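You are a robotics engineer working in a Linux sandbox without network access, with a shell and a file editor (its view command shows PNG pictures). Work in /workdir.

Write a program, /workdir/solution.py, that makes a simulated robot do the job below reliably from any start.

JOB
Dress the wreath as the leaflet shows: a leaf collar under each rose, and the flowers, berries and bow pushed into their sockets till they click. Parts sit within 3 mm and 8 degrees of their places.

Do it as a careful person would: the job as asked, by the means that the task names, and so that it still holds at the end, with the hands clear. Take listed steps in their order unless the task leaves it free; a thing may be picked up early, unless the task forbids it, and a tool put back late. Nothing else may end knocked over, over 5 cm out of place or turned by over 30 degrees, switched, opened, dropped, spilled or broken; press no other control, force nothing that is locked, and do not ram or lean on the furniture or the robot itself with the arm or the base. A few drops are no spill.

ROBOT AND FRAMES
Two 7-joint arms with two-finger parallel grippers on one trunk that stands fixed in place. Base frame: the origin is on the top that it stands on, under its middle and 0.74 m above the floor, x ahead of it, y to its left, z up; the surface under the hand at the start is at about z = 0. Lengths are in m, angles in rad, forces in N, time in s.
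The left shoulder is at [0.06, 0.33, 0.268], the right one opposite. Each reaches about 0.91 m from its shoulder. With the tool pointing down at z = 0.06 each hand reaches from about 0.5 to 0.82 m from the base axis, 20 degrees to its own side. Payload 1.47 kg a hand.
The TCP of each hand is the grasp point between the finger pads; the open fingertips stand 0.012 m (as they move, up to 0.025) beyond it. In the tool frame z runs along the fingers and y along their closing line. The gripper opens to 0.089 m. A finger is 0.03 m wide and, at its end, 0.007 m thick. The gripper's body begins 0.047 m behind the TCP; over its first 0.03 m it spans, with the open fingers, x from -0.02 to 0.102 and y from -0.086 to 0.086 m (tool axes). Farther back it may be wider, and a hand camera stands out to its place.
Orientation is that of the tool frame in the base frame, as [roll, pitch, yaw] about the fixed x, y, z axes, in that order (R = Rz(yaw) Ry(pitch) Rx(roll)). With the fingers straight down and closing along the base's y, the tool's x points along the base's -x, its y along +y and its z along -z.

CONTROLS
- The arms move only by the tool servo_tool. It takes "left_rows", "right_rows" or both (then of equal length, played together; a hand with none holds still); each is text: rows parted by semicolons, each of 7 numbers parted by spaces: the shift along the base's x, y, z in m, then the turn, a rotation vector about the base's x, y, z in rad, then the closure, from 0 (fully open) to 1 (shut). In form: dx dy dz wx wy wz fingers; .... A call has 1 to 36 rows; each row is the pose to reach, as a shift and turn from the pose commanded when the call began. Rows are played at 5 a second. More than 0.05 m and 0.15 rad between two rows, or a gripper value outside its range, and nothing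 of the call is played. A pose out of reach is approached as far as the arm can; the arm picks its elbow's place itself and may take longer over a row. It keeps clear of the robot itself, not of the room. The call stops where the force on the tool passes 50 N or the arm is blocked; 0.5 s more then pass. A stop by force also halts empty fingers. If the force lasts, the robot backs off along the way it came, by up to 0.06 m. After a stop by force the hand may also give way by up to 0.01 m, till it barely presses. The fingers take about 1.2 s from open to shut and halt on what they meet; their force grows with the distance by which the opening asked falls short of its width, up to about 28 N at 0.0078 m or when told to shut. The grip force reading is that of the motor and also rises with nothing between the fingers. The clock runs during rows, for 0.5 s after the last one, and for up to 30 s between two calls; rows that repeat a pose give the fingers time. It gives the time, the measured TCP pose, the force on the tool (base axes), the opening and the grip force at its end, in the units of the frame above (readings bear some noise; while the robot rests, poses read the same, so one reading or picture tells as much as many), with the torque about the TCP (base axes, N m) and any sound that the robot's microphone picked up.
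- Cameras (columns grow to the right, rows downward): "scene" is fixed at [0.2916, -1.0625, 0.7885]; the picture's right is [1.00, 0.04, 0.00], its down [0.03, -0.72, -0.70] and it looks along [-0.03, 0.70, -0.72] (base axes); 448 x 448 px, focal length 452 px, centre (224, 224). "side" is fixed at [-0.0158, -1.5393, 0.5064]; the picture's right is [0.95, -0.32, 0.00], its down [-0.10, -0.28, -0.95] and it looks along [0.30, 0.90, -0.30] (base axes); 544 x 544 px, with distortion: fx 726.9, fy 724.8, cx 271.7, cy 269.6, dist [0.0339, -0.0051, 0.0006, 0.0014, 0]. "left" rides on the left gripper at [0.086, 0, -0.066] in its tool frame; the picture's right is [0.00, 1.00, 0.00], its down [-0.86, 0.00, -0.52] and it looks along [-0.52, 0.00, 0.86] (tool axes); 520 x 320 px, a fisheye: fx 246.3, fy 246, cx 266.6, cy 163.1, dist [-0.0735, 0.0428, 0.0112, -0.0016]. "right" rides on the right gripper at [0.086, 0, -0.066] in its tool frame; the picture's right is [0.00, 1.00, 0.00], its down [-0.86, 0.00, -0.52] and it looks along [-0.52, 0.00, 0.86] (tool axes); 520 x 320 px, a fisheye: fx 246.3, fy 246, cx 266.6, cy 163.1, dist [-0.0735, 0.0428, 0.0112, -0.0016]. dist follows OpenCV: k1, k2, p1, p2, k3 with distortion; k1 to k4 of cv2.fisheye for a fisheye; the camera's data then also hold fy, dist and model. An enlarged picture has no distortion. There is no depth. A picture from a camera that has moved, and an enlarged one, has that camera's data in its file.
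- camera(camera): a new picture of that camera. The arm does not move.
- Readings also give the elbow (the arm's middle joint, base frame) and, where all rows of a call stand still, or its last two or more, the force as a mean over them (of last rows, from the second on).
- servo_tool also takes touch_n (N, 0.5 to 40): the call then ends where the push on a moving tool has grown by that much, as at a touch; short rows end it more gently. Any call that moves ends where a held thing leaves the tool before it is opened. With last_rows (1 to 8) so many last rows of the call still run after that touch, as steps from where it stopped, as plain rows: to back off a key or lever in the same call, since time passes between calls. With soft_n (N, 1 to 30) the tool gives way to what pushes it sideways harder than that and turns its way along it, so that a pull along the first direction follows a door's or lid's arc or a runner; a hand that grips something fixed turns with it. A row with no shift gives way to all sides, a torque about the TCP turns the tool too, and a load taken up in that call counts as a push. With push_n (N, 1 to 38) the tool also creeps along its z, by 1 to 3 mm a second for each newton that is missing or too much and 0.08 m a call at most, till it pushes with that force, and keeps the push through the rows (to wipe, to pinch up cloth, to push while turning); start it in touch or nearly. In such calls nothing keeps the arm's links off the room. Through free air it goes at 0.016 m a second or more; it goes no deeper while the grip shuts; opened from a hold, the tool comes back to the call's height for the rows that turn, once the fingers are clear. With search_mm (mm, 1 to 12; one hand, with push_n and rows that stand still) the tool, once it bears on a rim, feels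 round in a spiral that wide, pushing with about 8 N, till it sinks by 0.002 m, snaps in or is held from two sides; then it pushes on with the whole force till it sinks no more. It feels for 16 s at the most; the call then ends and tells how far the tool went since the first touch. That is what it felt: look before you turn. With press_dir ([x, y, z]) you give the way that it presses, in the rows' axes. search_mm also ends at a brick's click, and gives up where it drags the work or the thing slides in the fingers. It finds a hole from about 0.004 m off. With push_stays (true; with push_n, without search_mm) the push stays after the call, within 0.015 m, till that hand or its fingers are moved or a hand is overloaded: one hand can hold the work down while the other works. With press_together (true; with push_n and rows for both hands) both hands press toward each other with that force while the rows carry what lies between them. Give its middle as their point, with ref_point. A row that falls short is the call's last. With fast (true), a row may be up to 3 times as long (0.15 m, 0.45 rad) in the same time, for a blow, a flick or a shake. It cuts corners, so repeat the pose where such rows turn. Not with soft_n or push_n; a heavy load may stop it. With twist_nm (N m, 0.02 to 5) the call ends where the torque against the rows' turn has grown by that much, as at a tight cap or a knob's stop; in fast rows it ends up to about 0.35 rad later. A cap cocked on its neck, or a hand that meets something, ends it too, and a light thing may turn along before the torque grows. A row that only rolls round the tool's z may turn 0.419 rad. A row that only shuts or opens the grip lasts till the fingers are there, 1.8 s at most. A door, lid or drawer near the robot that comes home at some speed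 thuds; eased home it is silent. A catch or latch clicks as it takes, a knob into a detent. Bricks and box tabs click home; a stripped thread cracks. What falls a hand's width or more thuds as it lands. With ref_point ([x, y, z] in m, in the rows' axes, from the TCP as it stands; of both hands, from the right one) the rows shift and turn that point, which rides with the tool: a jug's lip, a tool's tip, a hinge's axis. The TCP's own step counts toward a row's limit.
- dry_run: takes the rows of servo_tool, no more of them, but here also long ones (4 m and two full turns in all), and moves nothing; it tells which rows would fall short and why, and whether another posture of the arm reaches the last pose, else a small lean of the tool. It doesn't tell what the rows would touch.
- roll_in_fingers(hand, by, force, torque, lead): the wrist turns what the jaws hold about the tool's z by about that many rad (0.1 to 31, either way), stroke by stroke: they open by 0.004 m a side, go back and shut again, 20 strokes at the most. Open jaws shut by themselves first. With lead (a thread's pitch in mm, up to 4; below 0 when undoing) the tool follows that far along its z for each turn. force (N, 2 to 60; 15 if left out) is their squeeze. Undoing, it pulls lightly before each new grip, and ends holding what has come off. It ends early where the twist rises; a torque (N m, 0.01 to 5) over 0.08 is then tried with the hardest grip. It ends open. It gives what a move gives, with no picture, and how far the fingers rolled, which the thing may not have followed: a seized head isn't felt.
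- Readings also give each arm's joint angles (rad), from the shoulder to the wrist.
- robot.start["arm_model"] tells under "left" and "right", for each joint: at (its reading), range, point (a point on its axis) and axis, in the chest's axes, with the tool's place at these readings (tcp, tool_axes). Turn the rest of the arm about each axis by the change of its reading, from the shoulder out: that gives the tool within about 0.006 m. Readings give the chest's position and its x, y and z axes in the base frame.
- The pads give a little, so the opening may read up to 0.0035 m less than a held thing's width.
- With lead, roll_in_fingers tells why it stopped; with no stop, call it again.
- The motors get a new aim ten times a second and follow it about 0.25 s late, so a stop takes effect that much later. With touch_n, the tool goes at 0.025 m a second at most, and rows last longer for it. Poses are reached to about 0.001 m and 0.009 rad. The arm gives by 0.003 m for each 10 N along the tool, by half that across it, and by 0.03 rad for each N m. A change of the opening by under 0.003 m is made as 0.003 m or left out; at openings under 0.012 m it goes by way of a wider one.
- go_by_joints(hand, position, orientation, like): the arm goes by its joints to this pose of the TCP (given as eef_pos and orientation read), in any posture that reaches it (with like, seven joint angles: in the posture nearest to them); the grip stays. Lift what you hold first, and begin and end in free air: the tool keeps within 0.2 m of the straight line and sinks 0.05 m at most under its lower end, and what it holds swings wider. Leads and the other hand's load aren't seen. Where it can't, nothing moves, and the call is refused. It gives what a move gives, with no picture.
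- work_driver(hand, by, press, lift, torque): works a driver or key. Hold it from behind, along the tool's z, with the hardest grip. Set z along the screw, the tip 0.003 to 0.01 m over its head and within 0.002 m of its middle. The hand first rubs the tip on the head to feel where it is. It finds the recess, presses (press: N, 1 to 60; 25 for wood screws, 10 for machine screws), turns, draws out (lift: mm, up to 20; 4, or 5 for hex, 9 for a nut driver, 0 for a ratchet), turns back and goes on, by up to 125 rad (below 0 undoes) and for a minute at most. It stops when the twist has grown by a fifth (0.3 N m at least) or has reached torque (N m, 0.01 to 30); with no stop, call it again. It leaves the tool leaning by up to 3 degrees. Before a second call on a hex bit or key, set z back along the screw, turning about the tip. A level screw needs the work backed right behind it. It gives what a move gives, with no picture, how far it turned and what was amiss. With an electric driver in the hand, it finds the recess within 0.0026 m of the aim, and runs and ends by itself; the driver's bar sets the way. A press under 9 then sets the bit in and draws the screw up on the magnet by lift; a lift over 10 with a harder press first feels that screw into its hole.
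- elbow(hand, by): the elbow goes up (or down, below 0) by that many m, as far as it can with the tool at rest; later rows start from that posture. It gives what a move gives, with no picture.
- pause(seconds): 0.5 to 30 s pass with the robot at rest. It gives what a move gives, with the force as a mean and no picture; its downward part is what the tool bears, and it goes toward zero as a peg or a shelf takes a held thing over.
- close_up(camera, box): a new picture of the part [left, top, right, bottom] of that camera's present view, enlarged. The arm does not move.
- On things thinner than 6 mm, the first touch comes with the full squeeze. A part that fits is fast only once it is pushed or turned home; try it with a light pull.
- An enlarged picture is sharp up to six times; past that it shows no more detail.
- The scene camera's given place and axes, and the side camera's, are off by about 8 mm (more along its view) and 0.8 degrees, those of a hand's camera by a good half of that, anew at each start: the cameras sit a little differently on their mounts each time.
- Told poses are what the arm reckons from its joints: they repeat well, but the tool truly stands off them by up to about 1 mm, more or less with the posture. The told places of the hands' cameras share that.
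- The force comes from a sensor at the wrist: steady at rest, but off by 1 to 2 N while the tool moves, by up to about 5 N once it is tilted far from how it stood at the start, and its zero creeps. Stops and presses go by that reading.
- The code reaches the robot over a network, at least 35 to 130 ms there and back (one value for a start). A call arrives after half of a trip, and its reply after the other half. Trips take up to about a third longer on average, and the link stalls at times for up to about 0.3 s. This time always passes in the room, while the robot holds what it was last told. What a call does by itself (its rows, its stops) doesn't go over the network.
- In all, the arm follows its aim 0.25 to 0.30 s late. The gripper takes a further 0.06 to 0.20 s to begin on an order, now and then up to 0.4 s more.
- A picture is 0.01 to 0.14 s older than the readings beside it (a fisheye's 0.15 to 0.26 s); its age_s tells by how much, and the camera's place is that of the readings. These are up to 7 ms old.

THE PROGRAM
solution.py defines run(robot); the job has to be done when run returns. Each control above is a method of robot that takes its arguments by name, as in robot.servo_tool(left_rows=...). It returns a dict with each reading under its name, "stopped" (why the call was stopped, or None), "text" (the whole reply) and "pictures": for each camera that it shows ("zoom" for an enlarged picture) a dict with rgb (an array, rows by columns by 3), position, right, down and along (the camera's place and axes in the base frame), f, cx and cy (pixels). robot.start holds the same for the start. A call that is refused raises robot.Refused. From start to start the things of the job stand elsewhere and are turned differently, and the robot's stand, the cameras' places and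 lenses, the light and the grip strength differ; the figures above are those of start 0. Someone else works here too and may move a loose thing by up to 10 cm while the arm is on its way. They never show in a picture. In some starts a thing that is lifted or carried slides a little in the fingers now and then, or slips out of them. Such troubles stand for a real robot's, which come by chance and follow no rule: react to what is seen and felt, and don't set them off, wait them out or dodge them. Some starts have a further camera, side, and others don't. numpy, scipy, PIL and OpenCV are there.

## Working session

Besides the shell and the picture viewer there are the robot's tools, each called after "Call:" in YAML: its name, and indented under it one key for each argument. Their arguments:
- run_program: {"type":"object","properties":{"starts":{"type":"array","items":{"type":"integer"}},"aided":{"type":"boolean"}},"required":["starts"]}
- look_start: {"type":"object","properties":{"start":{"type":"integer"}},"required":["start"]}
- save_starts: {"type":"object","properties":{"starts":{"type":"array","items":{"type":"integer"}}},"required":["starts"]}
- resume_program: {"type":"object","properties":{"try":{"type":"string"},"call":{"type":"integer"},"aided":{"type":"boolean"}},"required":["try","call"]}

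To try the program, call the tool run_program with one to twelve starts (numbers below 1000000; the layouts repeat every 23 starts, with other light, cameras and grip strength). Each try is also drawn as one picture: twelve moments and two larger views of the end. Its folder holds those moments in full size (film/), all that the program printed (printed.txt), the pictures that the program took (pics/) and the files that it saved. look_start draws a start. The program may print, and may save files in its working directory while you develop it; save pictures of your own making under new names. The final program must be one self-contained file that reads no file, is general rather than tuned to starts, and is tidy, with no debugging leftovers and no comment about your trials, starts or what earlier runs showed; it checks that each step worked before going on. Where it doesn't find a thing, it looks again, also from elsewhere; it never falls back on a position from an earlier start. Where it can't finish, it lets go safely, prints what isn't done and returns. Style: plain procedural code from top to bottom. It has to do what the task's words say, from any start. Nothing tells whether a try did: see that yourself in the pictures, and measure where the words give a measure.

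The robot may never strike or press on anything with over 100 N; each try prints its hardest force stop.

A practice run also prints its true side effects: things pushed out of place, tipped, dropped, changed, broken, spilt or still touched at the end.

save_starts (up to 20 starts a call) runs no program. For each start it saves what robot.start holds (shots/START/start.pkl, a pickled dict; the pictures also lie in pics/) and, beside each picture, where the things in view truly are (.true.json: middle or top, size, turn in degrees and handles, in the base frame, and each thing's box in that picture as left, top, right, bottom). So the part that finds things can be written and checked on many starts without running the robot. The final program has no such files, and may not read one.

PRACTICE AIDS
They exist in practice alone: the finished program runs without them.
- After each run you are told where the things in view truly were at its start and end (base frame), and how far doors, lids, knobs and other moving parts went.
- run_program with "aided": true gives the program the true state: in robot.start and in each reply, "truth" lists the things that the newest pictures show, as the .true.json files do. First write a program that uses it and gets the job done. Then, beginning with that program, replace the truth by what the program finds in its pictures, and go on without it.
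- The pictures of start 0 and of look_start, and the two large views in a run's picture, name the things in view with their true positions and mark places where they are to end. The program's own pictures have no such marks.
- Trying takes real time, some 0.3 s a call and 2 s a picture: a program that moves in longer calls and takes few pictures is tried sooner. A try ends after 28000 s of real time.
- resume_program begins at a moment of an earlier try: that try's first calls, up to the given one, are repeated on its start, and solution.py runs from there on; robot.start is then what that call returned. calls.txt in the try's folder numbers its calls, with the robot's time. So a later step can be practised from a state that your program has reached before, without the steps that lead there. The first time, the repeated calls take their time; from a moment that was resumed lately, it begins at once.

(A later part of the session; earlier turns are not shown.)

```bash
cd /workdir && wc main.py && cat mk.sh && cat devtail.py
```

```text
 1196  7520 56222 main.py
#!/bin/bash
# usage: mk.sh [experiment.py]
cd /workdir; cat main.py devtail.py $1 > solution.py; python -c "import ast;ast.parse(open('solution.py').read())"


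# ---- development logging (not part of the final program)
import pickle as _pickle, time as _time
_plain_call, _plain_run, _count = call, run, [0]
_log = []


def call(name, **arguments):
    _count[0] += 1
    reply = _plain_call(name, **arguments)
    import traceback
    who = ">".join(f.name for f in traceback.extract_stack()[-9:-1] if f.filename.endswith("solution.py") and f.name not in ("run", "follow"))
    now = world["now"]
    with open("log.txt", "a") as f:
        short = {k: (np.round(v, 3).tolist() if isinstance(v, list) else v if len(str(v)) < 70 else "%d rows, last %s" % (v.count(";") + 1, v.split(";")[-1])) for k, v in arguments.items()}
        f.write("#%d %.1f %s %s %s\n" % (_count[0], now["clock"], who, name, short))
        if name == "dry_run":
            if "every row" not in reply["text"]:
                f.write("    " + reply["text"][:400].replace("\n", " | ") + "\n")
        elif name not in ("camera", "close_up"):
            for hand in ("left", "right"):
                if hand + "_rows" in arguments or arguments.get("hand") == hand:
                    f.write("    %s pos %s rpy %s F %s T %s w %s q %s\n" % (hand, now[hand + "_eef_pos"], now[hand + "_orientation"], now[hand + "_ft_force"], now[hand + "_wrist_torque"], now[hand + "_grip_width"], now[hand + "_joint angles"]))
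            for line in reply["text"].split("\n"):
                if not line.startswith(("left_", "right_", "clock", "chest", "stops so far")):
                    f.write("    | " + line[:300] + "\n")
    if "leant" in reply["text"] or "blocked" in reply["text"] or "passed its limit" in reply["text"]:
        print("   !!! call", _count[0], who, [l[:150] for l in reply["text"].split("\n") if "leant" in l or "stopped" in l])
    return reply


_plain_print = print


def print(*a):
    if str(a[0]).startswith(("Not done", "The wreath", "left over", "   !!!")):
        _plain_print("#%d" % _count[0], *a)
    with open("out.txt", "a") as f:
        _plain_print("#%d" % _count[0], *a, file=f)
    with open("log.txt", "a") as f:
        _plain_print("  >>>", *a, file=f)


_plain_look, _plain_fit_stem, _plain_set_up = look, fit_stem, set_up


def _small(cams):
    return [c | {"tints": c["tints"].astype(np.float16)} for c in cams]


def look(*a):
    w = {k: v for k, v in world.items() if k not in ("robot", "now", "lens")}
    w["now"] = {k: v for k, v in world["now"].items() if k != "pictures"}
    w["lens"] = {h: c | {"tints": np.zeros(c["tints"].shape[:2] + (0,))} for h, c in world["lens"].items()}
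    _pickle.dump(w, open("ck_%d.pkl" % _count[0], "wb"))
    return _plain_look(*a)


def fit_stem(held, cams):
    part = _plain_fit_stem(held, cams)
    _pickle.dump((held, _small(cams), part), open("stem_%d.pkl" % _count[0], "wb"))
    return part


def resume_from(path):
    def run(robot):
        world.update(_pickle.load(open("/workdir/runs/" + path, "rb")), robot=robot)
        world["now"].update(robot.start)
        _count[0] = int(path.split("_")[-1][:-4])
        dress()
        for hand in OTHER:
            travel(hand, *parking(hand))
        print("left over", [job for step in STEPS for job in open_jobs(step)])
    return run
```

```bash
cd /workdir && sed -n 1,420p main.py
```

```text
"""Dresses the wreath as its leaflet shows.

The hand cameras are calibrated on the wreath's sockets. Each part is then found by its colour, its outline is
fitted in pictures from several sides, and it is picked up. Collars are slipped over their sockets. For the other
parts the left camera first measures the stem in the right hand; then it is pushed into its socket till it clicks.
A part that lies the wrong way up is laid down, turned a good way, and picked up again.

A pose is a point and a matrix whose columns are the thing's axes. A part's z runs from its stem to its head.
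"""
import heapq
import itertools

import cv2
import numpy as np
from scipy.optimize import least_squares
from scipy.spatial.distance import cdist
from scipy.spatial.transform import Rotation

UP = np.array([0.0, 0.0, 1.0])
MM = 0.001
world = {}


# ---------------------------------------------------------------- geometry

def unit(v):
    return np.asarray(v, float) / np.linalg.norm(v)


def turn(v):
    return cv2.Rodrigues(np.asarray(v, float))[0]


def turn_between(a, b):
    return Rotation.from_matrix(b @ a.T).as_rotvec()


def heading(angle):
    return np.array([np.cos(angle), np.sin(angle), 0.0])


def bearing(v):
    return np.arctan2(v[1], v[0])


def circle(n):
    return np.arange(n) * 2 * np.pi / n


def apart(a, b):
    return np.linalg.norm((np.asarray(a) - b)[..., :2], axis=-1)


def swing(a, b):
    """The shortest rotation that takes direction a to direction b."""
    axis = np.cross(a, b)
    if np.linalg.norm(axis) < 1e-9:
        return np.eye(3) if a @ b > 0 else turn(np.pi * unit(np.cross(a, [0.6, 0.8, 0.1])))
    return turn(unit(axis) * np.arctan2(np.linalg.norm(axis), a @ b))


def facing(angle, lean=0.0):
    """Tool axes with the camera's side toward the bearing and the fingers down, leaning toward that side."""
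    return turn(UP * angle) @ np.diag([1.0, -1.0, -1.0]) @ turn([0, lean, 0])


def lean_of(axes):
    return np.arccos(np.clip(-axes[2, 2], -1, 1))


def lathe(*profile):
    """Points on a round body, from pairs of radius and height in millimetres."""
    return np.array([r * heading(a) + h * UP for r, h in profile for a in circle(20)]) * MM


def slab(*corners):
    """Points of a body that is symmetric in y, in millimetres."""
    return np.array([(x, side * y, z) for x, y, z in corners for side in (1, -1)]) * MM


def ribbons(angle, *line):
    return [("head", slab(p, q, np.add(p, (0, 0, 0.6))) @ turn(UP * a).T)
            for a in (angle, -angle) for p, q in zip(line, line[1:])]


# ---------------------------------------------------------------- the kit

# What the leaflet shows in each socket, going round from the teal patch.
LAYOUT = ["bow", "mum", "purple", "berry", "pink", "mum", "cream",
          "berry", "cream", "mum", "pink", "berry", "purple", "mum"]
ROSES = ("cream", "pink", "purple")
STEPS = [("collar",), ROSES, ("bow", "berry", "mum")]

# The board with its fittings and the room's corner, from the table under the wreath's middle.
SOCKET_TOP, SEAT, BOARD_TOP = 0.046, 0.031, 0.009
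SOCKETS = np.array([0.13 * heading(np.pi + a) + SOCKET_TOP * UP
                    for a in np.r_[0, np.linspace(0.5838, 2 * np.pi - 0.5838, 13)]])
HOLDERS = np.array([(140, 170), (-140, 170), (140, -170), (-140, -170), (135, -250), (135, -335), (135, -420),
                    (50, -245), (50, -330), (50, -415), (-35, -240), (-35, -320), (-35, -400), (-115, -310)]) * MM
BOARD = np.array([0.175, 0.46])
CORNER = np.array([0.40, 0.68, 0])

# Each part as convex pieces, from the tip of its stem.
STEM = [("stem", lathe((1.4, 0), (2.5, 2), (2.5, 15)))]
CALYX = [("stem", lathe((7.5, 15), (9.5, 20)))]
ROSE = STEM + CALYX + [("head", lathe((16, 20), (20.5, 25), (26.3, 35), (19, 42), (4, 46)))]
SHAPES = {
    "cream": ROSE, "pink": ROSE, "purple": ROSE,
    "mum": STEM + CALYX + [("head", lathe((17, 20), (20, 25), (16.5, 33), (13, 36), (4, 39)))],
    "berry": STEM + [("stem", lathe((7.5, 15), (11.5, 20.5))),
                     ("head", lathe((15.5, 20.5), (18.4, 26), (14, 36), (3, 43)))],
    "collar": [("head", lathe((12, 0), (12, 14)))]
    + [("head", slab((12, 4, 2), (21.5, 11.5, 3.5), (31.5, 7, 3.5), (39, 0, 3.5)) @ turn(UP * a).T)
       for a in circle(10)],
    "bow": STEM + [("head", slab((-7.5, 7, 18), (7.5, 7, 18), (-7.5, 7, 36), (7.5, 7, 36)))]
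    + ribbons(1.61, (5.5, 5, 28.5), (37.5, 15.5, 36.5), (44, 17, 33), (46.5, 17.5, 26), (44.5, 17, 20.5),
              (34.5, 14, 17), (5, 5, 27))
    + ribbons(0.5, (7.5, 3.5, 25), (26, 7, 18), (46, 9.5, 20.5)),
}
# The height of a part's middle, its width in the fingers, how far the fingertips may go past its middle,
# and the area of its outline.
MIDDLE = dict.fromkeys(ROSES, 0.034) | {"mum": 0.027, "berry": 0.027, "collar": 0.010, "bow": 0.031}
WIDTH = dict.fromkeys(ROSES, 0.049) | {"mum": 0.040, "berry": 0.039, "collar": 0.024, "bow": 0.018}
DEPTHS = dict.fromkeys(ROSES + ("mum", "berry"), (0.010, 0.007, 0.004)) | {"collar": (0.004,), "bow": (0.005,)}
AREA = dict.fromkeys(ROSES, 15.5e-4) | {"mum": 8.7e-4, "berry": 8e-4, "collar": 24e-4, "bow": 15e-4}


def kit(points):
    """From the board's frame to the base frame."""
    return np.asarray(points) @ world["axes"].T + world["origin"]


def in_kit(points):
    return (np.asarray(points) - world["origin"]) @ world["axes"]


def floor(points):
    return BOARD_TOP * (abs(in_kit(points)[..., :2]) < BOARD + 0.002).all(-1)


def corners(part):
    points = np.vstack([piece for _, piece in SHAPES[part["kind"]]])
    return (points - MIDDLE[part["kind"]] * UP) @ part["axes"].T + part["point"]


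def seated(kind, socket):
    """The part as it is to sit; the bow's tails point outward."""
    point = kit(SOCKETS[socket] + (SEAT - SOCKET_TOP + MIDDLE[kind] - 0.001 * (kind == "collar")) * UP)
    return {"kind": kind, "point": point, "axes": world["axes"] @ turn(UP * bearing(SOCKETS[socket])), "socket": socket}


# ---------------------------------------------------------------- pictures

def call(name, **arguments):
    reply = getattr(world["robot"], name)(**arguments)
    world["now"].update(reply)
    return reply


def pose(hand):
    now = world["now"]
    axes = Rotation.from_euler("xyz", now[hand + "_orientation"]).as_matrix()
    return now[hand + "_eef_pos"] - world["offset"][hand], axes


def tints(rgb):
    """Green over red, blue over green and brightness, as logarithms and relative to the wooden board."""
    f = np.log(blur(rgb.astype(np.float32), 0.6) + 8)
    f = np.dstack([f[..., 1] - f[..., 0], f[..., 2] - f[..., 1], f.mean(2)])
    wood = f[(abs(f[..., 0] + 0.2) < 0.2) & (abs(f[..., 1] + 0.35) < 0.25) & (f[..., 2] > 4.2)]
    if len(wood) < 500:
        return f - np.float32([-0.19, -0.36, 5.0])
    return f - np.float32([np.percentile(wood[:, i], q) for i, q in enumerate((50, 35, 50))])


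def camera(picture):
    cam = {"position": np.array(picture["position"]),
           "axes": np.stack([picture["right"], picture["down"], picture["along"]], 1),
           "f": np.array([picture["f"], picture.get("fy", picture["f"])]),
           "centre": np.array([picture["cx"], picture["cy"]]) - 0.5, "tints": tints(picture["rgb"])}
    if picture.get("model") == "fisheye":
        cam["fisheye"] = [*picture["dist"][::-1], 1]
    return cam


def remounted(cam, mount):
    return cam | {"position": cam["position"] + cam["axes"] @ mount[:3], "axes": cam["axes"] @ turn(mount[3:6])}


def seen_from(cam, point, axes):
    return cam | {"position": (cam["position"] - point) @ axes, "axes": axes.T @ cam["axes"]}


def project(cam, points):
    c = (np.asarray(points) - cam["position"]) @ cam["axes"]
    if "fisheye" in cam:
        r = np.hypot(c[..., 0], c[..., 1]) + 1e-12
        angle = np.arctan2(r, c[..., 2])
        scale = angle * np.polyval(cam["fisheye"], angle ** 2) / r
    else:
        scale = 1 / np.maximum(c[..., 2], 1e-3)
    return c[..., :2] * scale[..., None] * cam["f"] + cam["centre"]


def snap(hand, point=None, radius=None):
    """A picture from a hand's camera: its whole view, or enlarged round a point."""
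    if point is None:
        picture = call("camera", camera=hand)["pictures"][hand]
    else:
        lens, (tcp, axes) = world["lens"][hand], pose(hand)
        local, size = (point - tcp) @ axes, np.array(lens["tints"].shape[1::-1])
        half = min(radius / np.linalg.norm(local - lens["position"]) * lens["f"][0], size[1] / 2)
        middle = np.clip(project(lens, local), half, size - half)
        box = [int(round(v)) for v in (*(middle - half), *(middle + half))]
        picture = call("close_up", camera=hand, box=box)["pictures"]["zoom"]
    cam = remounted(camera(picture), world["mount"][hand])
    return cam | {"position": cam["position"] - world["offset"][hand]}


def plane(centre, half, res, axes=np.eye(3)):
    u, v = (np.arange(-int(h / res), int(h / res) + 1) * res for h in np.broadcast_to(half, 2))
    return centre + u[None, :, None] * axes[:, 0] + v[:, None, None] * axes[:, 1]


def patch(cam, points):
    """The tints at a grid of points; what the picture does not show comes out black."""
    uv = project(cam, points).astype(np.float32)
    return cv2.remap(cam["tints"], uv[..., 0], uv[..., 1], cv2.INTER_LINEAR, borderValue=(0.2, 0.5, -3))


def blur(image, sigma):
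    return cv2.GaussianBlur(image, (0, 0), sigma)


def ramp(x, width):
    return np.clip(0.5 + x / width, 0, 1)


def colours(tint, res):
    """How well each pixel matches each kind of part, a stem, and bare wood."""
    a, b, light = cv2.split(tint)
    lit = ramp(light + 1.9, 0.3)
    c = {"purple": ramp(b - 0.45, 0.15) * ramp(b + 1.35 * a, 0.2) * ramp(0.05 - a, 0.1),
         "pink": ramp(-a - 0.25, 0.1) * ramp(b + 0.25 * a - 0.17, 0.06) * ramp(-b - 1.35 * a, 0.2),
         "berry": ramp(-a - 0.6, 0.2) * ramp(0.17 - 0.25 * a - b, 0.06) * ramp(b + 0.25, 0.2),
         "mum": ramp(0.25 * light - b - 0.3, 0.12) * ramp(0.05 - a, 0.1),
         "bow": ramp(a - 0.27, 0.15) * ramp(b + 0.15 * a, 0.1) * lit,
         "collar": ramp(a - 0.17, 0.1) * ramp(0.1 - 0.3 * a - b, 0.1) * lit,
         "stem": ramp(a - 0.1, 0.1) * ramp(0.35 - b, 0.1) * ramp(-0.5 - light, 0.3) * ramp(0.75 - a, 0.1)}
    plain = ramp(light + 1.5, 0.3) * np.clip(1 - sum(c.values()), 0, 1)

    # Cream is only a little paler than the wood round it, so its petals' edges count too.
    box = np.ones((int(0.0035 / res) * 2 + 1,) * 2, np.uint8)
    pale = np.uint8(np.clip(128 + 600 * (a + 0.1 * b - 0.2 * light) * plain, 0, 255))
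    pale = (np.float32(pale) - cv2.medianBlur(pale, min(int(0.055 / res), 100) * 2 + 1)) / 600
    petals = cv2.erode(blur(abs(light - blur(light, 0.0015 / res)) * plain, 0.0015 / res), box)
    c["cream"] = plain * ramp(pale + 3 * np.minimum(petals, 0.03) - 0.065, 0.05)

    # A stem in shadow shows no green, but it is thin and dark.
    thin = ramp(cv2.morphologyEx(light, cv2.MORPH_BLACKHAT, box) - 0.45, 0.3)
    thin *= ramp(a + 0.1, 0.1) * ramp(-1 - light, 0.3)
    c["stem"] = np.maximum(c["stem"], 0.7 * thin)
    c["wood"] = plain * (1 - thin)
    return c


# ---------------------------------------------------------------- fitting a part's outline

def view(cam, kind, point, res, head_weight=1):
    """A small pinhole view of the point, with the evidence for and against a part's head and its stem."""
    axes = swing(cam["axes"][:, 2], unit(point - cam["position"])) @ cam["axes"]
    grid = plane(point, {"bow": 0.07, "collar": 0.055}.get(kind, 0.047), res, axes)
    c = colours(patch(cam, grid), res)
    head, stem, wood = c[kind], c["stem"] * (1 - c[kind]), np.maximum(c["wood"] - c[kind], 0)
    return {"position": cam["position"], "axes": axes, "f": np.linalg.norm(point - cam["position"]) / res,
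            "centre": np.array(head.shape) // 2, "head": head_weight * (head - wood - 0.5 * stem) * res ** 2,
            "stem": 3 * (stem - wood - head) * res ** 2}


def match(kind, views, point, axes):
    """How well the part at this pose fills its outline in the views: about 1 for a good match."""
    names, pieces = zip(*SHAPES[kind])
    points = corners({"kind": kind, "point": point, "axes": axes})
    cuts = np.cumsum([len(piece) for piece in pieces])[:-1]
    total = 0
    for v in views:
        outlines = list(zip(names, np.split(np.rint(project(v, points) * 16).astype(np.int32), cuts)))
        if (v["position"] - point) @ axes[:, 2] < 0:
            outlines.reverse()
        labels = np.zeros(v["head"].shape, np.uint8)
        for name, outline in outlines:
            cv2.fillConvexPoly(labels, cv2.convexHull(outline), 1 if name == "head" else 2, shift=4)
        total += v["head"][labels == 1].sum() + v["stem"][labels == 2].sum()
    return total / len(views) / AREA[kind]


def climb(kind, views, point, axes, step, least, freedoms=6):
    """Improves a pose by ever smaller shifts, and turns about the part's middle and about its tip."""
    best = match(kind, views, point, axes)
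    while step >= least:
        before = best
        for move in np.eye(6)[:freedoms]:
            for pivot in (0, MIDDLE[kind]) if move[3:5].any() else (0,):
                for d in (step * move, -step * move):
                    turned = axes @ turn(d[3:] / 0.025)
                    shifted = point + d[:3] + pivot * (turned[:, 2] - axes[:, 2])
                    score = match(kind, views, shifted, turned)
                    if score > best:
                        best, point, axes = score, shifted, turned
                        break
        if best == before:
            step /= 2
    return best, point, axes


def fit(kind, cams, point, guess=np.eye(3)):
    """The pose of a part near the point, whichever way it lies."""
    views = [view(cam, kind, point, MM) for cam in cams]
    leans = [np.eye(3), turn([np.pi, 0, 0])] + [turn(heading(a) * t) for t in (0.6, 1.2, 1.8, 2.4) for a in circle(10)]
    if kind == "collar":
        starts, freedoms = [turn(UP * a / 10) for a in circle(3)], 6
    elif kind == "bow":
        starts, freedoms = [lean @ turn(UP * a) for lean in leans for a in circle(12)], 6
    else:
        starts, freedoms = leans, 5
        point = climb(kind, views, point, guess, 0.004, 0.002, 3)[1]
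    starts = sorted(starts, key=lambda axes: -match(kind, views, point, axes))[:10 if kind == "bow" else 4]
    fits = [climb(kind, views, point, axes, 0.004, 0.001, freedoms) for axes in [guess] + starts]
    _, point, axes = max(fits, key=lambda f: f[0])
    views = [view(cam, kind, point, 0.5 * MM) for cam in cams]
    score, point, axes = climb(kind, views, point, axes, 0.001, 0.0001, freedoms)
    return {"kind": kind, "point": point, "axes": axes, "score": score}


def spot(cams, centre, half):
    """The places near the centre where the pictures agree on a loose part's colour."""
    res, found = 0.0015, []
    for height, kinds in ((0.034, ROSES + ("mum", "berry", "bow")), (0.012, ("collar",))):
        grid = plane(np.r_[centre[:2], height], half, res)
        maps = []
        for cam in cams:
            rays = cam["position"] - grid
            steep = ramp(rays[..., 2] / np.linalg.norm(rays, axis=2) - 0.6, 0.15).astype(np.float32)
            maps.append({name: m * steep for name, m in colours(patch(cam, grid), res).items()})
        for kind in kinds:
            sigma = 0.2 * np.sqrt(AREA[kind]) / res * (1.5 if kind == "bow" else 1)
            known = sum(np.maximum(m[kind], m["wood"]) for m in maps)
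            vote = blur(sum(m[kind] for m in maps), sigma) / (blur(known, sigma) + 0.5)
            peaks = (vote == cv2.dilate(vote, np.ones((25, 25), np.uint8))) & (vote > (0.47 if kind == "cream" else 0.3))
            peaks[[0, -1]] = peaks[:, [0, -1]] = False
            found += [{"kind": kind, "point": p, "axes": np.eye(3), "score": v} for p, v in zip(grid[peaks], vote[peaks])]
    return [part for part in found if is_loose(part)]


def is_loose(part):
    """False for what is printed on the leaflet, belongs to the wreath or to the robot, or sits in its socket."""
    point, (foot, axes) = part["point"], world["leaflet"]
    across, behind = (point - foot) @ axes[:, 0], (point - foot) @ np.cross(UP, axes[:, 0])
    if behind > 0 and abs(across) < 0.21 + 0.6 * behind:
        return False
    if part["kind"] in ("collar", "cream", "bow") and 0.075 < apart(point, world["origin"]) < 0.17:
        return False
    if min(apart(point, shoulder("left")), apart(point, shoulder("right")), apart(point, np.zeros(3)) - 0.04) < 0.085:
        return False
    return all(apart(point, done["point"]) > 0.02 for done in world["done"] if done["kind"] == part["kind"])


# ---------------------------------------------------------------- the arms and the room round them

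OTHER = {"left": "right", "right": "left"}
BALL = 0.057
CRUISE = 0.085
STRIDES = np.array([0.9, 0.9, 0.9, 1.2, 1.2, 1.2, 3.2])


def shoulder(hand):
    return np.add(world["arms"][hand]["point"][0], world["now"]["chest position"])


def chain(hand, joints):
    """The tool's pose, and each joint's axis and pivot, at these joint angles."""
    arm = world["arms"][hand]
    rotation, shift, spindles, pivots = np.eye(3), np.array(world["now"]["chest position"]), [], []
    for axis, point, angle in zip(np.array(arm["axis"]), np.array(arm["point"]), joints - arm["at"]):
        spindles.append(rotation @ axis)
        pivots.append(rotation @ point + shift)
        rotation = rotation @ turn(axis * angle)
        shift = pivots[-1] - rotation @ point
    return rotation @ arm["tcp"] + shift, rotation @ np.transpose(arm["tool_axes"]), np.array(spindles), np.array(pivots)


def posture(hand, point, axes):
    """Joint angles for a pose with the elbow upright, or None if it is out of reach."""
    outward = bearing(point - 0.3 * axes[:, 2] - shoulder(hand))
    roll, sense = outward - bearing((swing(axes[:, 2], -UP) @ axes)[:, 0]), world["arms"][hand]["axis"][0][2]
    joints = np.array([outward * sense, 0, 0, 1.9, 0, 1.0, roll * sense])
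    for _ in range(40):
        tcp, tool, spindles, pivots = chain(hand, joints)
        error = np.r_[point - tcp, 0.3 * turn_between(tool, axes)]
        if np.linalg.norm(error) < 2e-4:
            joints[6] = (joints[6] + np.pi) % (2 * np.pi) - np.pi
            low, high = np.transpose(world["arms"][hand]["range"])
            return joints if (joints > low + 0.1).all() and (joints < high - 0.1).all() and joints[3] > 0.6 else None
        jacobian = np.vstack([np.cross(spindles, tcp - pivots).T, 0.3 * spindles.T]) * [1, 1, 0, 1, 1, 1, 1]
        step = jacobian.T @ np.linalg.solve(jacobian @ jacobian.T + 1e-4 * np.eye(6), error)
        joints += step * min(1, 0.5 / abs(step).max())
    return None


def balls(hand, joints):
    """The middles of balls that cover the arm: 2 for its shoulder, 15 for its links, then its hand."""
    tcp, tool, spindles, pivots = chain(hand, joints)
    forearm = spindles[4] * ((pivots[4] - pivots[3]) @ spindles[4])
    return np.array([pivots[i] + side * spindles[i] for i in (1, 3, 5) for side in (0.045, -0.045)]
                    + [pivots[1] + t * (pivots[2] - pivots[1]) for t in (0.3, 0.55, 0.8)]
                    + [pivots[4] - t * forearm for t in (0.2, 0.4, 0.6, 0.8, 1)]
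                    + [tcp - back * tool[:, 2] for back in (0.33, 0.27, 0.21, 0.15, 0.09)]
                    + [tcp + tool @ p for p in ((0, 0.035, -0.03), (0, -0.035, -0.03), (0.06, 0, -0.08))]
                    + [tcp + 0.02 * tool[:, 2]])
```

```bash
cd /workdir && sed -n 420,830p main.py
```

```text
def from_walls(points):
    corner, axes = world["corner"]
    return ((corner - points) @ axes)[..., :2].min()


def arm_is_clear(hand, joints, others):
    """Whether the arm keeps off the table, the walls, the leaflet and the balls of the other arm."""
    middles = balls(hand, joints)
    links = middles[2:17]
    return (from_walls(links) > BALL and links[:, 2].min() > BALL + 0.07
            and cdist(links, world["leaflet points"]).min() > BALL + 0.01
            and cdist(middles[2:], others).min() > 2 * BALL + 0.015)


def parking(hand):
    if hand == "right":
        return shoulder(hand) + [0.12, -0.36, 0.05], facing(-0.6)
    return shoulder(hand) + [0.48, -0.09, 0.27], facing(-0.2, 0.3)


def is_in_reach(hand, point, axes):
    """Whether the arm can take the pose, at least with the other arm parked."""
    joints = posture(hand, point, axes)
    return joints is not None and arm_is_clear(hand, joints, world["parked"][OTHER[hand]])


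def fingertip(opening):
    """How far the fingertips stand beyond the TCP."""
    return 0.012 + 0.055 * (np.sqrt(1 - (0.6448 - (0.0888 - opening) / 0.11) ** 2) - 0.7644)


def hand_boxes(opening, tip):
    """The half of the hand on the tool's +y side, as lowest and highest corners: finger, links, body, camera."""
    y = opening / 2
    return np.array([[(-0.015, y, tip - 0.012), (0.015, y + 0.007, tip)],
                     [(-0.015, y, tip - 0.045), (0.015, y + 0.015, tip - 0.012)],
                     [(-0.018, y, tip - 0.06), (0.018, y + 0.028, tip - 0.045)],
                     [(-0.018, 0, -0.11), (0.018, min(y + 0.05, 0.086), tip - 0.06)],
                     [(-0.035, 0, -0.17), (0.035, 0.055, -0.047)],
                     [(-0.058, 0, -0.26), (0.045, 0.045, -0.078)],
                     [(0.03, 0, -0.13), (0.108, 0.02, -0.047)]])


def box_corners(boxes, point, axes):
    picks = [(i, j, k, side) for i in (0, 1) for j in (0, 1) for k in (0, 1) for side in (1, -1)]
    local = np.stack([boxes[:, [i, j, k], [0, 1, 2]] * [1, side, 1] for i, j, k, side in picks], 1)
    return local @ axes.T + point


def room(boxes, point, axes, cloud):
    """The hand's least distance from the table, the walls and a cloud of points."""
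    ends = box_corners(boxes, point, axes)
    least = min((ends[..., 2].min(1) - floor(ends).max(1)).min(), from_walls(ends))
    local = (cloud - point) @ axes
    local[:, 1] = abs(local[:, 1])
    gaps = np.maximum(boxes[:, None, 0] - local, local - boxes[:, None, 1])
    return min(least, (np.linalg.norm(np.maximum(gaps, 0), axis=2) + np.minimum(gaps.max(2), 0)).min(initial=1))


def filled(part):
    """Points all over a part, about 5 mm apart."""
    kind, points = part["kind"], []
    for _, piece in SHAPES[kind]:
        points += [(t * piece[:, None] + (1 - t) * piece).reshape(-1, 3) for t in (0, 0.25, 0.5)]
    points = np.vstack(points)
    points = points[np.unique(np.rint(points / 0.005), axis=0, return_index=True)[1]]
    return (points - MIDDLE[kind] * UP) @ part["axes"].T + part["point"]


def obstacles(point, parts):
    """Points on all that stands near the point."""
    ring = [r * heading(a) + SEAT * UP for r in np.arange(0.085, 0.156, 0.01) for a in circle(90)]
    sockets = [lathe((6, 0), (6, -7)) + socket for socket in SOCKETS]
    holders = [lathe((4, 25), (8.5, 25), (8.5, 17)) + np.r_[holder, 0] for holder in HOLDERS]
    others = [filled(part) for part in parts + world["done"] if apart(part["point"], point) < 0.18]
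    cloud = np.vstack([kit(np.vstack(ring + sockets + holders)), *others])
    return np.vstack([cloud[apart(cloud, point) < 0.15], world["tall"]])


def put_leaflet(x, y, yaw, spare):
    """Notes where the leaflet's easel and the walls stand, and keeps the arms that much farther from the easel."""
    foot = kit([x, y, 0])
    axes = world["axes"] @ turn(UP * (yaw - np.pi / 2)) @ turn([np.pi / 3, 0, 0])
    sheet = plane(foot + 0.15 * axes[:, 1] + spare * axes[:, 2], (0.215 + 3 * spare, 0.155), 0.014, axes)
    sides = [sheet[:, [0, -1]].reshape(-1, 3) * [1, 1, t] for t in np.arange(0, 1, 0.1)]
    column = lathe((68, 8), *((62, height) for height in range(20, 270, 15)))
    world["leaflet"], world["leaflet points"] = (foot, axes), np.vstack([sheet.reshape(-1, 3), *sides])
    world["tall"] = np.vstack([world["leaflet points"]] + [column + shoulder(hand) * [1, 1, 0] for hand in OTHER])
    world["corner"] = kit(CORNER), world["axes"]


# ---------------------------------------------------------------- moving

def rows_text(hand, poses):
    tcp, tool = pose(hand)
    closure = 1 - world["opening"][hand] / 0.0888
    rows = [(*(point - tcp), *turn_between(tool, axes), closure) for point, axes in poses]
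    return ";".join(" ".join("%.5f" % v for v in row) for row in rows)


def follow(hand, point, axes, step=0.025, rest=0, **how):
    """Moves the tool a short way in a straight line. Returns the robot's reply."""
    tcp, tool = pose(hand)
    spin = turn_between(tool, axes)
    n = min(int(max(np.linalg.norm(point - tcp) / step, np.linalg.norm(spin) / 0.1)) + 1, 36 - rest)
    path = [(tcp + (point - tcp) * t, turn(spin * t) @ tool) for t in np.arange(1, n + 1) / n]
    return call("servo_tool", **{hand + "_rows": rows_text(hand, path + path[-1:] * rest)}, **how)


def is_at(hand, point, axes, tolerance):
    tcp, tool = pose(hand)
    return np.linalg.norm(tcp - point) < tolerance and np.linalg.norm(turn_between(tool, axes)) < 3 * tolerance + 0.008


def shift(hand, by, **how):
    tcp, tool = pose(hand)
    return follow(hand, tcp + by, tool, **how)


def settle(hand, point, axes):
    """Brings the tool to a pose nearby as exactly as it will go."""
    for _ in range(4):
        if is_at(hand, point, axes, 0.0003):
            break
        follow(hand, point, axes, rest=1)


def grip(hand, opening):
    world["opening"][hand] = opening
    shift(hand, np.zeros(3), rest=1)
    return world["now"][hand + "_grip_width"]


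def joints_of(hand):
    return np.array(world["now"][hand + "_joint angles"])


def outline(hand):
    """Boxes round the hand and what it holds."""
    boxes, held = hand_boxes(world["now"][hand + "_grip_width"], 0.025), world["held"][hand]
    if held is None:
        return boxes
    low, high = corners(held).min(0), corners(held).max(0)
    return np.vstack([boxes, [[(low[0], 0, low[2]), (high[0], max(high[1], -low[1]), high[2])]]])


def raised(hand, point, axes, lift=0.0):
    """The pose straight above in which the hand passes over all the parts, and that much higher."""
    lowest = box_corners(outline(hand), point, axes)[..., 2].min()
    return point + UP * (max(0, CRUISE + 0.005 - lowest) + lift), axes


def route(hand, point, axes, others):
    """Postures that lead from above the tool to above the pose, clear of everything. None if there are none."""
    boxes, ends = outline(hand), (pose(hand), (point, axes))

    def is_clear(joints):
        tcp, tool, _, _ = chain(hand, joints)
        return (box_corners(boxes, tcp, tool)[..., 2].min() > CRUISE - 0.01 and arm_is_clear(hand, joints, others)
                and room(boxes, tcp, tool, world["tall"]) > 0.008)

    def over(end, lift):
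        p, r = raised(hand, *end, lift)
        return posture(hand, p + 0.5 * lift * unit((shoulder(hand) - p) * [1, 1, 0]) * (apart(p, shoulder(hand)) > 0.45), r)

    start, goal = joints_of(hand), over(ends[1], 0)
    if goal is None or not is_clear(goal):
        return None
    hub = posture(hand, shoulder(hand) * [1, 0.6, 0] + [0.36, 0, 0.25], facing(0))
    for lift in (0.05, 0.11, 0.2):
        first, last = over(ends[0], lift), over(ends[1], lift)
        for stops in ([], [last], [first], [first, last], [hub], [first, hub, last]):
            way = [start] + stops + [goal]
            if all(stop is not None for stop in stops) and all(
                    is_clear(joints) for a, b in zip(way, way[1:])
                    for joints in np.linspace(a, b, int(np.max(abs(b - a) / STRIDES) * 8) + 2)[1:]):
                return way
    return None


def travel(hand, point, axes, then=()):
    """Takes the tool to the pose, if that and the poses to follow are in reach. The other arm makes way."""
    other, load = OTHER[hand], world["held"][hand]
    if not is_at(hand, *raised(hand, *pose(hand)), 0.006):
        follow(hand, *raised(hand, *pose(hand)))
    way = route(hand, point, axes, balls(other, joints_of(other)))
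    if way is None and route(hand, point, axes, world["parked"][other]) and not is_at(other, *parking(other), 0.02):
        if go(other, route(other, *parking(other), balls(hand, joints_of(hand))), *parking(other)):
            way = route(hand, point, axes, balls(other, joints_of(other)))
    if not go(hand, way, *raised(hand, point, axes)) or (load and not holds(hand)):
        return False
    poses = [(point, axes)] * (not is_at(hand, point, axes, 0.002)) + list(then)
    if poses and "every row is in reach" not in call("dry_run", **{hand + "_rows": rows_text(hand, poses)})["text"]:
        return False
    if not is_at(hand, point, axes, 0.002):
        follow(hand, point, axes, step=0.015, rest=1)
    return is_at(hand, point, axes, 0.004)


def go(hand, way, point, axes):
    """Goes by the joints through the postures, in short strides, and ends at the pose."""
    if way is None:
        return False
    stops = [joints for a, b in zip(way, way[1:]) for joints in np.linspace(a, b, int(np.max(abs(b - a) / STRIDES)) + 2)[1:]]
    for joints in stops:
        tcp, tool = (point, axes) if joints is stops[-1] else chain(hand, joints)[:2]
        try:
            reply = call("go_by_joints", hand=hand, position=(tcp + world["offset"][hand]).tolist(),
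                         orientation=Rotation.from_matrix(tool).as_euler("xyz").tolist(), like=joints.tolist())
        except world["robot"].Refused as e:
            print("   refused", hand, tcp.round(3), joints.round(2), e)
            return False
        if reply["stopped"]:
            return False
    return True


def choices(hand, options, boxes, cloud, least):
    """Of options (cost, point, axes), those that are clear and in reach, the best first; tight room costs more."""
    tool = pose(hand)[1]
    queue = [(cost + 0.01 * (3 - np.sum(tool * axes)), i, False) for i, (cost, _, axes) in enumerate(options)]
    heapq.heapify(queue)
    while queue:
        cost, i, is_clear = heapq.heappop(queue)
        _, point, axes = options[i]
        if not is_clear:
            space = room(boxes, point, axes, cloud)
            if space >= least:
                heapq.heappush(queue, (cost + 100 * max(0, 0.008 - space), i, True))
        elif is_in_reach(hand, point, axes):
            yield point, axes


# ---------------------------------------------------------------- finding the wreath, the leaflet and the parts

def find_wreath(cams):
    """The rough place of the green ring."""
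    grid = plane(np.array([0.4, -0.1, SEAT]), 0.65, 0.005)
    green = 0
    for cam in cams:
        a, b, light = cv2.split(patch(cam, grid))
        green = np.maximum(green, np.float32((a > 0.12) & (b < 0.1) & (light < -0.2) & (light > -2)))
    r = np.linalg.norm(plane(np.zeros(3), 0.16, 0.005), axis=2)
    ring, hole = np.float32((r > 0.10) & (r < 0.15)), np.float32(r < 0.08)
    _, _, _, (i, j) = cv2.minMaxLoc(cv2.filter2D(green, -1, ring / ring.sum() - hole / hole.sum()))
    return grid[j, i] * [1, 1, 0]


def socket_map(cam, centre, half, res):
    """How much each place at the sockets' height looks like a socket's light rim and dark hole."""
    r = np.linalg.norm(plane(np.zeros(3), 0.008, res), axis=2)
    rim = blur(np.float32((r > 0.003) & (r < 0.0058)) - 0.5 * np.float32(r < 0.0028), 0.0006 / res)
    grid, edge = plane(centre, half + 0.008, res), len(r) // 2
    tint = patch(cam, grid)
    score = cv2.matchTemplate(np.exp(tint[..., 2] + tint[..., 0] / 3), rim, cv2.TM_CCOEFF_NORMED)
    return score, grid[edge:-edge, edge:-edge], tint[edge:-edge, edge:-edge]


def place_sockets(cams, rough):
    """The wreath's place and turn, from the pattern of its sockets and the teal patch."""
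    scores, grids, tint = zip(*(socket_map(cam, rough + SOCKET_TOP * UP, 0.19, MM) for cam in cams))
    score = blur(sum(np.maximum(score, 0) ** 4 for score in scores), 1.5)
    teal = blur(np.max([colours(t, MM)["bow"] for t in tint], 0), 8)
    n, best = len(score) // 2, (-1, None, None)
    for yaw in circle(240):
        spots = np.rint(SOCKETS @ turn(UP * yaw).T / MM).astype(int) + n
        windows = [np.s_[j - 50:j + 51, i - 50:i + 51] for i, j, _ in spots]
        _, top, _, (i, j) = cv2.minMaxLoc(sum(score[w] for w in windows) * (1 + teal[windows[0]]))
        if top > best[0]:
            best = top, grids[0][n - 50 + j, n - 50 + i] * [1, 1, 0], yaw
    return np.r_[best[1], best[2]]


def find_socket(cam, point, half):
    """Where the picture shows a socket near the point, at the point's height. None if it shows none."""
    res = 0.0004
    score, grid, _ = socket_map(cam, point, half, res)
    _, top, _, (i, j) = cv2.minMaxLoc(score)
    if top < 0.6 or not (0 < i < len(score) - 1 and 0 < j < len(score) - 1):
        return None
    fraction = [(a - c) / (2 * (a - 2 * b + c) - 1e-9) for a, b, c in (score[j, i - 1:i + 2], score[j - 1:j + 2, i])]
    return grid[j, i] + res * np.r_[fraction, 0]


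def solve_mount(cams, rough):
    """The camera's offset on its mount and the wreath's place and turn that explain the sockets in all pictures."""
    def sockets(x):
        return SOCKETS @ turn(UP * x[9]).T + x[6:9]

    def errors(x):
        shown = [project(remounted(cam, x), sockets(x)) for cam in cams]
        return np.r_[np.ravel([shown[n][k] - uv for n, k, uv in seen]), 75 * x[:3], 40 * x[3:6], 300 * x[8]]

    x = np.r_[np.zeros(6), place_sockets(cams[-1:], rough)]
    for half in (0.016, 0.005, 0.006, 0.003):
        mounted = [remounted(cam, x) for cam in cams]
        if half == 0.006:
            x[6:] = place_sockets(mounted, x[6:9])
        seen = [(n, k, find_socket(cam, point, half)) for n, cam in enumerate(mounted) for k, point in enumerate(sockets(x))]
        seen = [(n, k, project(mounted[n], point)) for n, k, point in seen if point is not None]
        if len(seen) < 8 * len(cams):
            return None
        x = least_squares(errors, x, loss="soft_l1", f_scale=0.5).x
    print("   calibrated", len(cams), len(seen), errors(x)[:-7].std().round(2), (x[6:] * 1000).round(1))
    return x if np.median(abs(errors(x))) < 0.5 else None


def calibrate(hand):
    """Looks at the wreath with the hand turned several ways. Returns what solve_mount finds, or None."""
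    middle = world["origin"] + SOCKET_TOP * UP
    outward, cams = bearing(middle - shoulder(hand)), []
    for spin, lean, height in ((2.1, 0, 0.2), (0, 0, 0.2), (-2.1, 0, 0.2), (0, 0.44, 0.18)):
        if travel(hand, middle + height * UP, facing(outward + spin, lean)):
            cams.append(snap(hand, middle, 0.18))
    return solve_mount(cams, world["origin"]) if len(cams) >= 3 else None


def find_leaflet():
    """Finds the leaflet by its six printed rings, which are dark round a light middle."""
    cams = []
    for side in (1, -1):
        if travel("right", kit([0, 0.2 * side, 0.27]), world["axes"] @ facing(np.pi - 0.5 * side, -0.44)):
            cams.append(snap("right"))
    return fit_leaflet(cams)


def fit_leaflet(cams):
    rings = np.array([(u + r * 1.1 * np.cos(a), v + r * 0.95 * np.sin(a), 0) for r in (0.039, 0.022)
                      for u in (-0.135, 0, 0.135) for v in (0.068, 0.192) for a in circle(12)])
    places = plane(np.array([0.23, 0, 0]), (0.05, 0.12), 0.004).reshape(-1, 3)
    best = (0.15 * len(cams), None)
    for yaw in np.arange(-0.21, 0.22, 0.03):
        points = kit(places[:, None] + rings @ (turn(UP * (yaw - np.pi / 2)) @ turn([np.pi / 3, 0, 0])).T)
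        light = [np.clip(patch(cam, points)[..., 2], -1.5, 0).reshape(len(places), 2, -1).mean(2) for cam in cams]
        contrast = sum((pair[:, 1] - pair[:, 0] for pair in light), np.zeros(len(places)))
        if contrast.max() > best[0]:
            best = contrast.max(), (*places[contrast.argmax(), :2], yaw)
    print("   leaflet", round(best[0], 2), np.round(best[1], 3))
    return best[1]


def set_up():
    """Finds the wreath and the leaflet, and brings both arms' cameras and poses into one frame."""
    cams = [camera(picture) for picture in world["now"]["pictures"].values()]
    for _ in range(3):
        world["origin"] = find_wreath(cams)
        put_leaflet(0.21, 0, 0, 0.025)
        solved = {}
        for hand in ("left", "right"):
            solved[hand] = calibrate(hand)
            if solved[hand] is not None:
                world["origin"], world["axes"] = solved[hand][6:9], turn(UP * solved[hand][9])
                put_leaflet(0.21, 0, 0, 0.025)
        if all(x is not None for x in solved.values()):
            for hand, x in solved.items():
                world["mount"][hand], world["offset"][hand] = x[:6], x[6:9] - world["origin"]
            leaflet = find_leaflet()
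            if leaflet:
                put_leaflet(*leaflet, 0.004)
            return True
        cams = [camera(call("camera", camera=name)["pictures"][name]) for name in ("scene", "left", "right")]
    return False


def views_of(hand, point, out, up, radius, first=0.0):
    """Pictures of the point from three sides, as far apart as the arm can get."""
    if world["opening"][hand] != 0.0888:
        grip(hand, 0.0888)
    boxes, lens, options = hand_boxes(0.0888, 0.012), world["lens"][hand]["position"], []
    for angle in first + circle(12):
        for farther, spin in ((1, 0), (1, 0.6), (1, -0.6), (1.5, 0)):
            axes = facing(angle + spin)
            tcp = point + farther * out * heading(angle) + up * UP - axes @ lens
            if room(boxes, tcp, axes, world["tall"]) > 0.02 and is_in_reach(hand, tcp, axes):
                options.append((heading(angle), posture(hand, tcp, axes)[6], tcp, axes))
                break
    wrist, cams = joints_of(hand)[6], []
    while len(options) + len(cams) >= 3 and len(cams) < 3:
        taken = [unit((cam["position"] - point) * [1, 1, 0]) for cam in cams]
        trios = itertools.combinations(options, 3 - len(cams))
        trio = max(trios, key=lambda trio: spread(taken + [o[0] for o in trio]) - 0.01 * min(abs(o[1] - wrist) for o in trio))
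        ends = (min(trio, key=lambda o: o[1]), max(trio, key=lambda o: o[1]))
        chosen = min(ends, key=lambda o: abs(o[1] - wrist))
        options = [o for o in options if o is not chosen]
        if travel(hand, *chosen[2:]):
            cams.append(snap(hand, point, radius) if radius else snap(hand))
            wrist = chosen[1]
    return cams


def spread(directions):
    gaps = [np.linalg.norm(a - b) for a, b in itertools.combinations(directions, 2)]
    return min(gaps) + sum(gaps)


def survey(first):
    """Notes roughly where all the loose parts are. Each survey looks from other sides."""
    cams = []
    for y in (-0.34, 0.3):
        cams += views_of("right", kit([0, y, 0.02]), 0.15, 0.3, None, first)
    world["parts"] = spot(cams, world["origin"], (0.36, 0.64))
    print("   survey", len(cams), [(p["kind"], *p["point"][:2].round(2).tolist()) for p in world["parts"]])


def look(hand, point, first):
    """Fits all the loose parts near the point. False if the hand cannot get a good look."""
    cams = views_of(hand, np.r_[point[:2], 0.03], 0.14, 0.19, 0.13, first)
    if len(cams) < 2:
        return False
```

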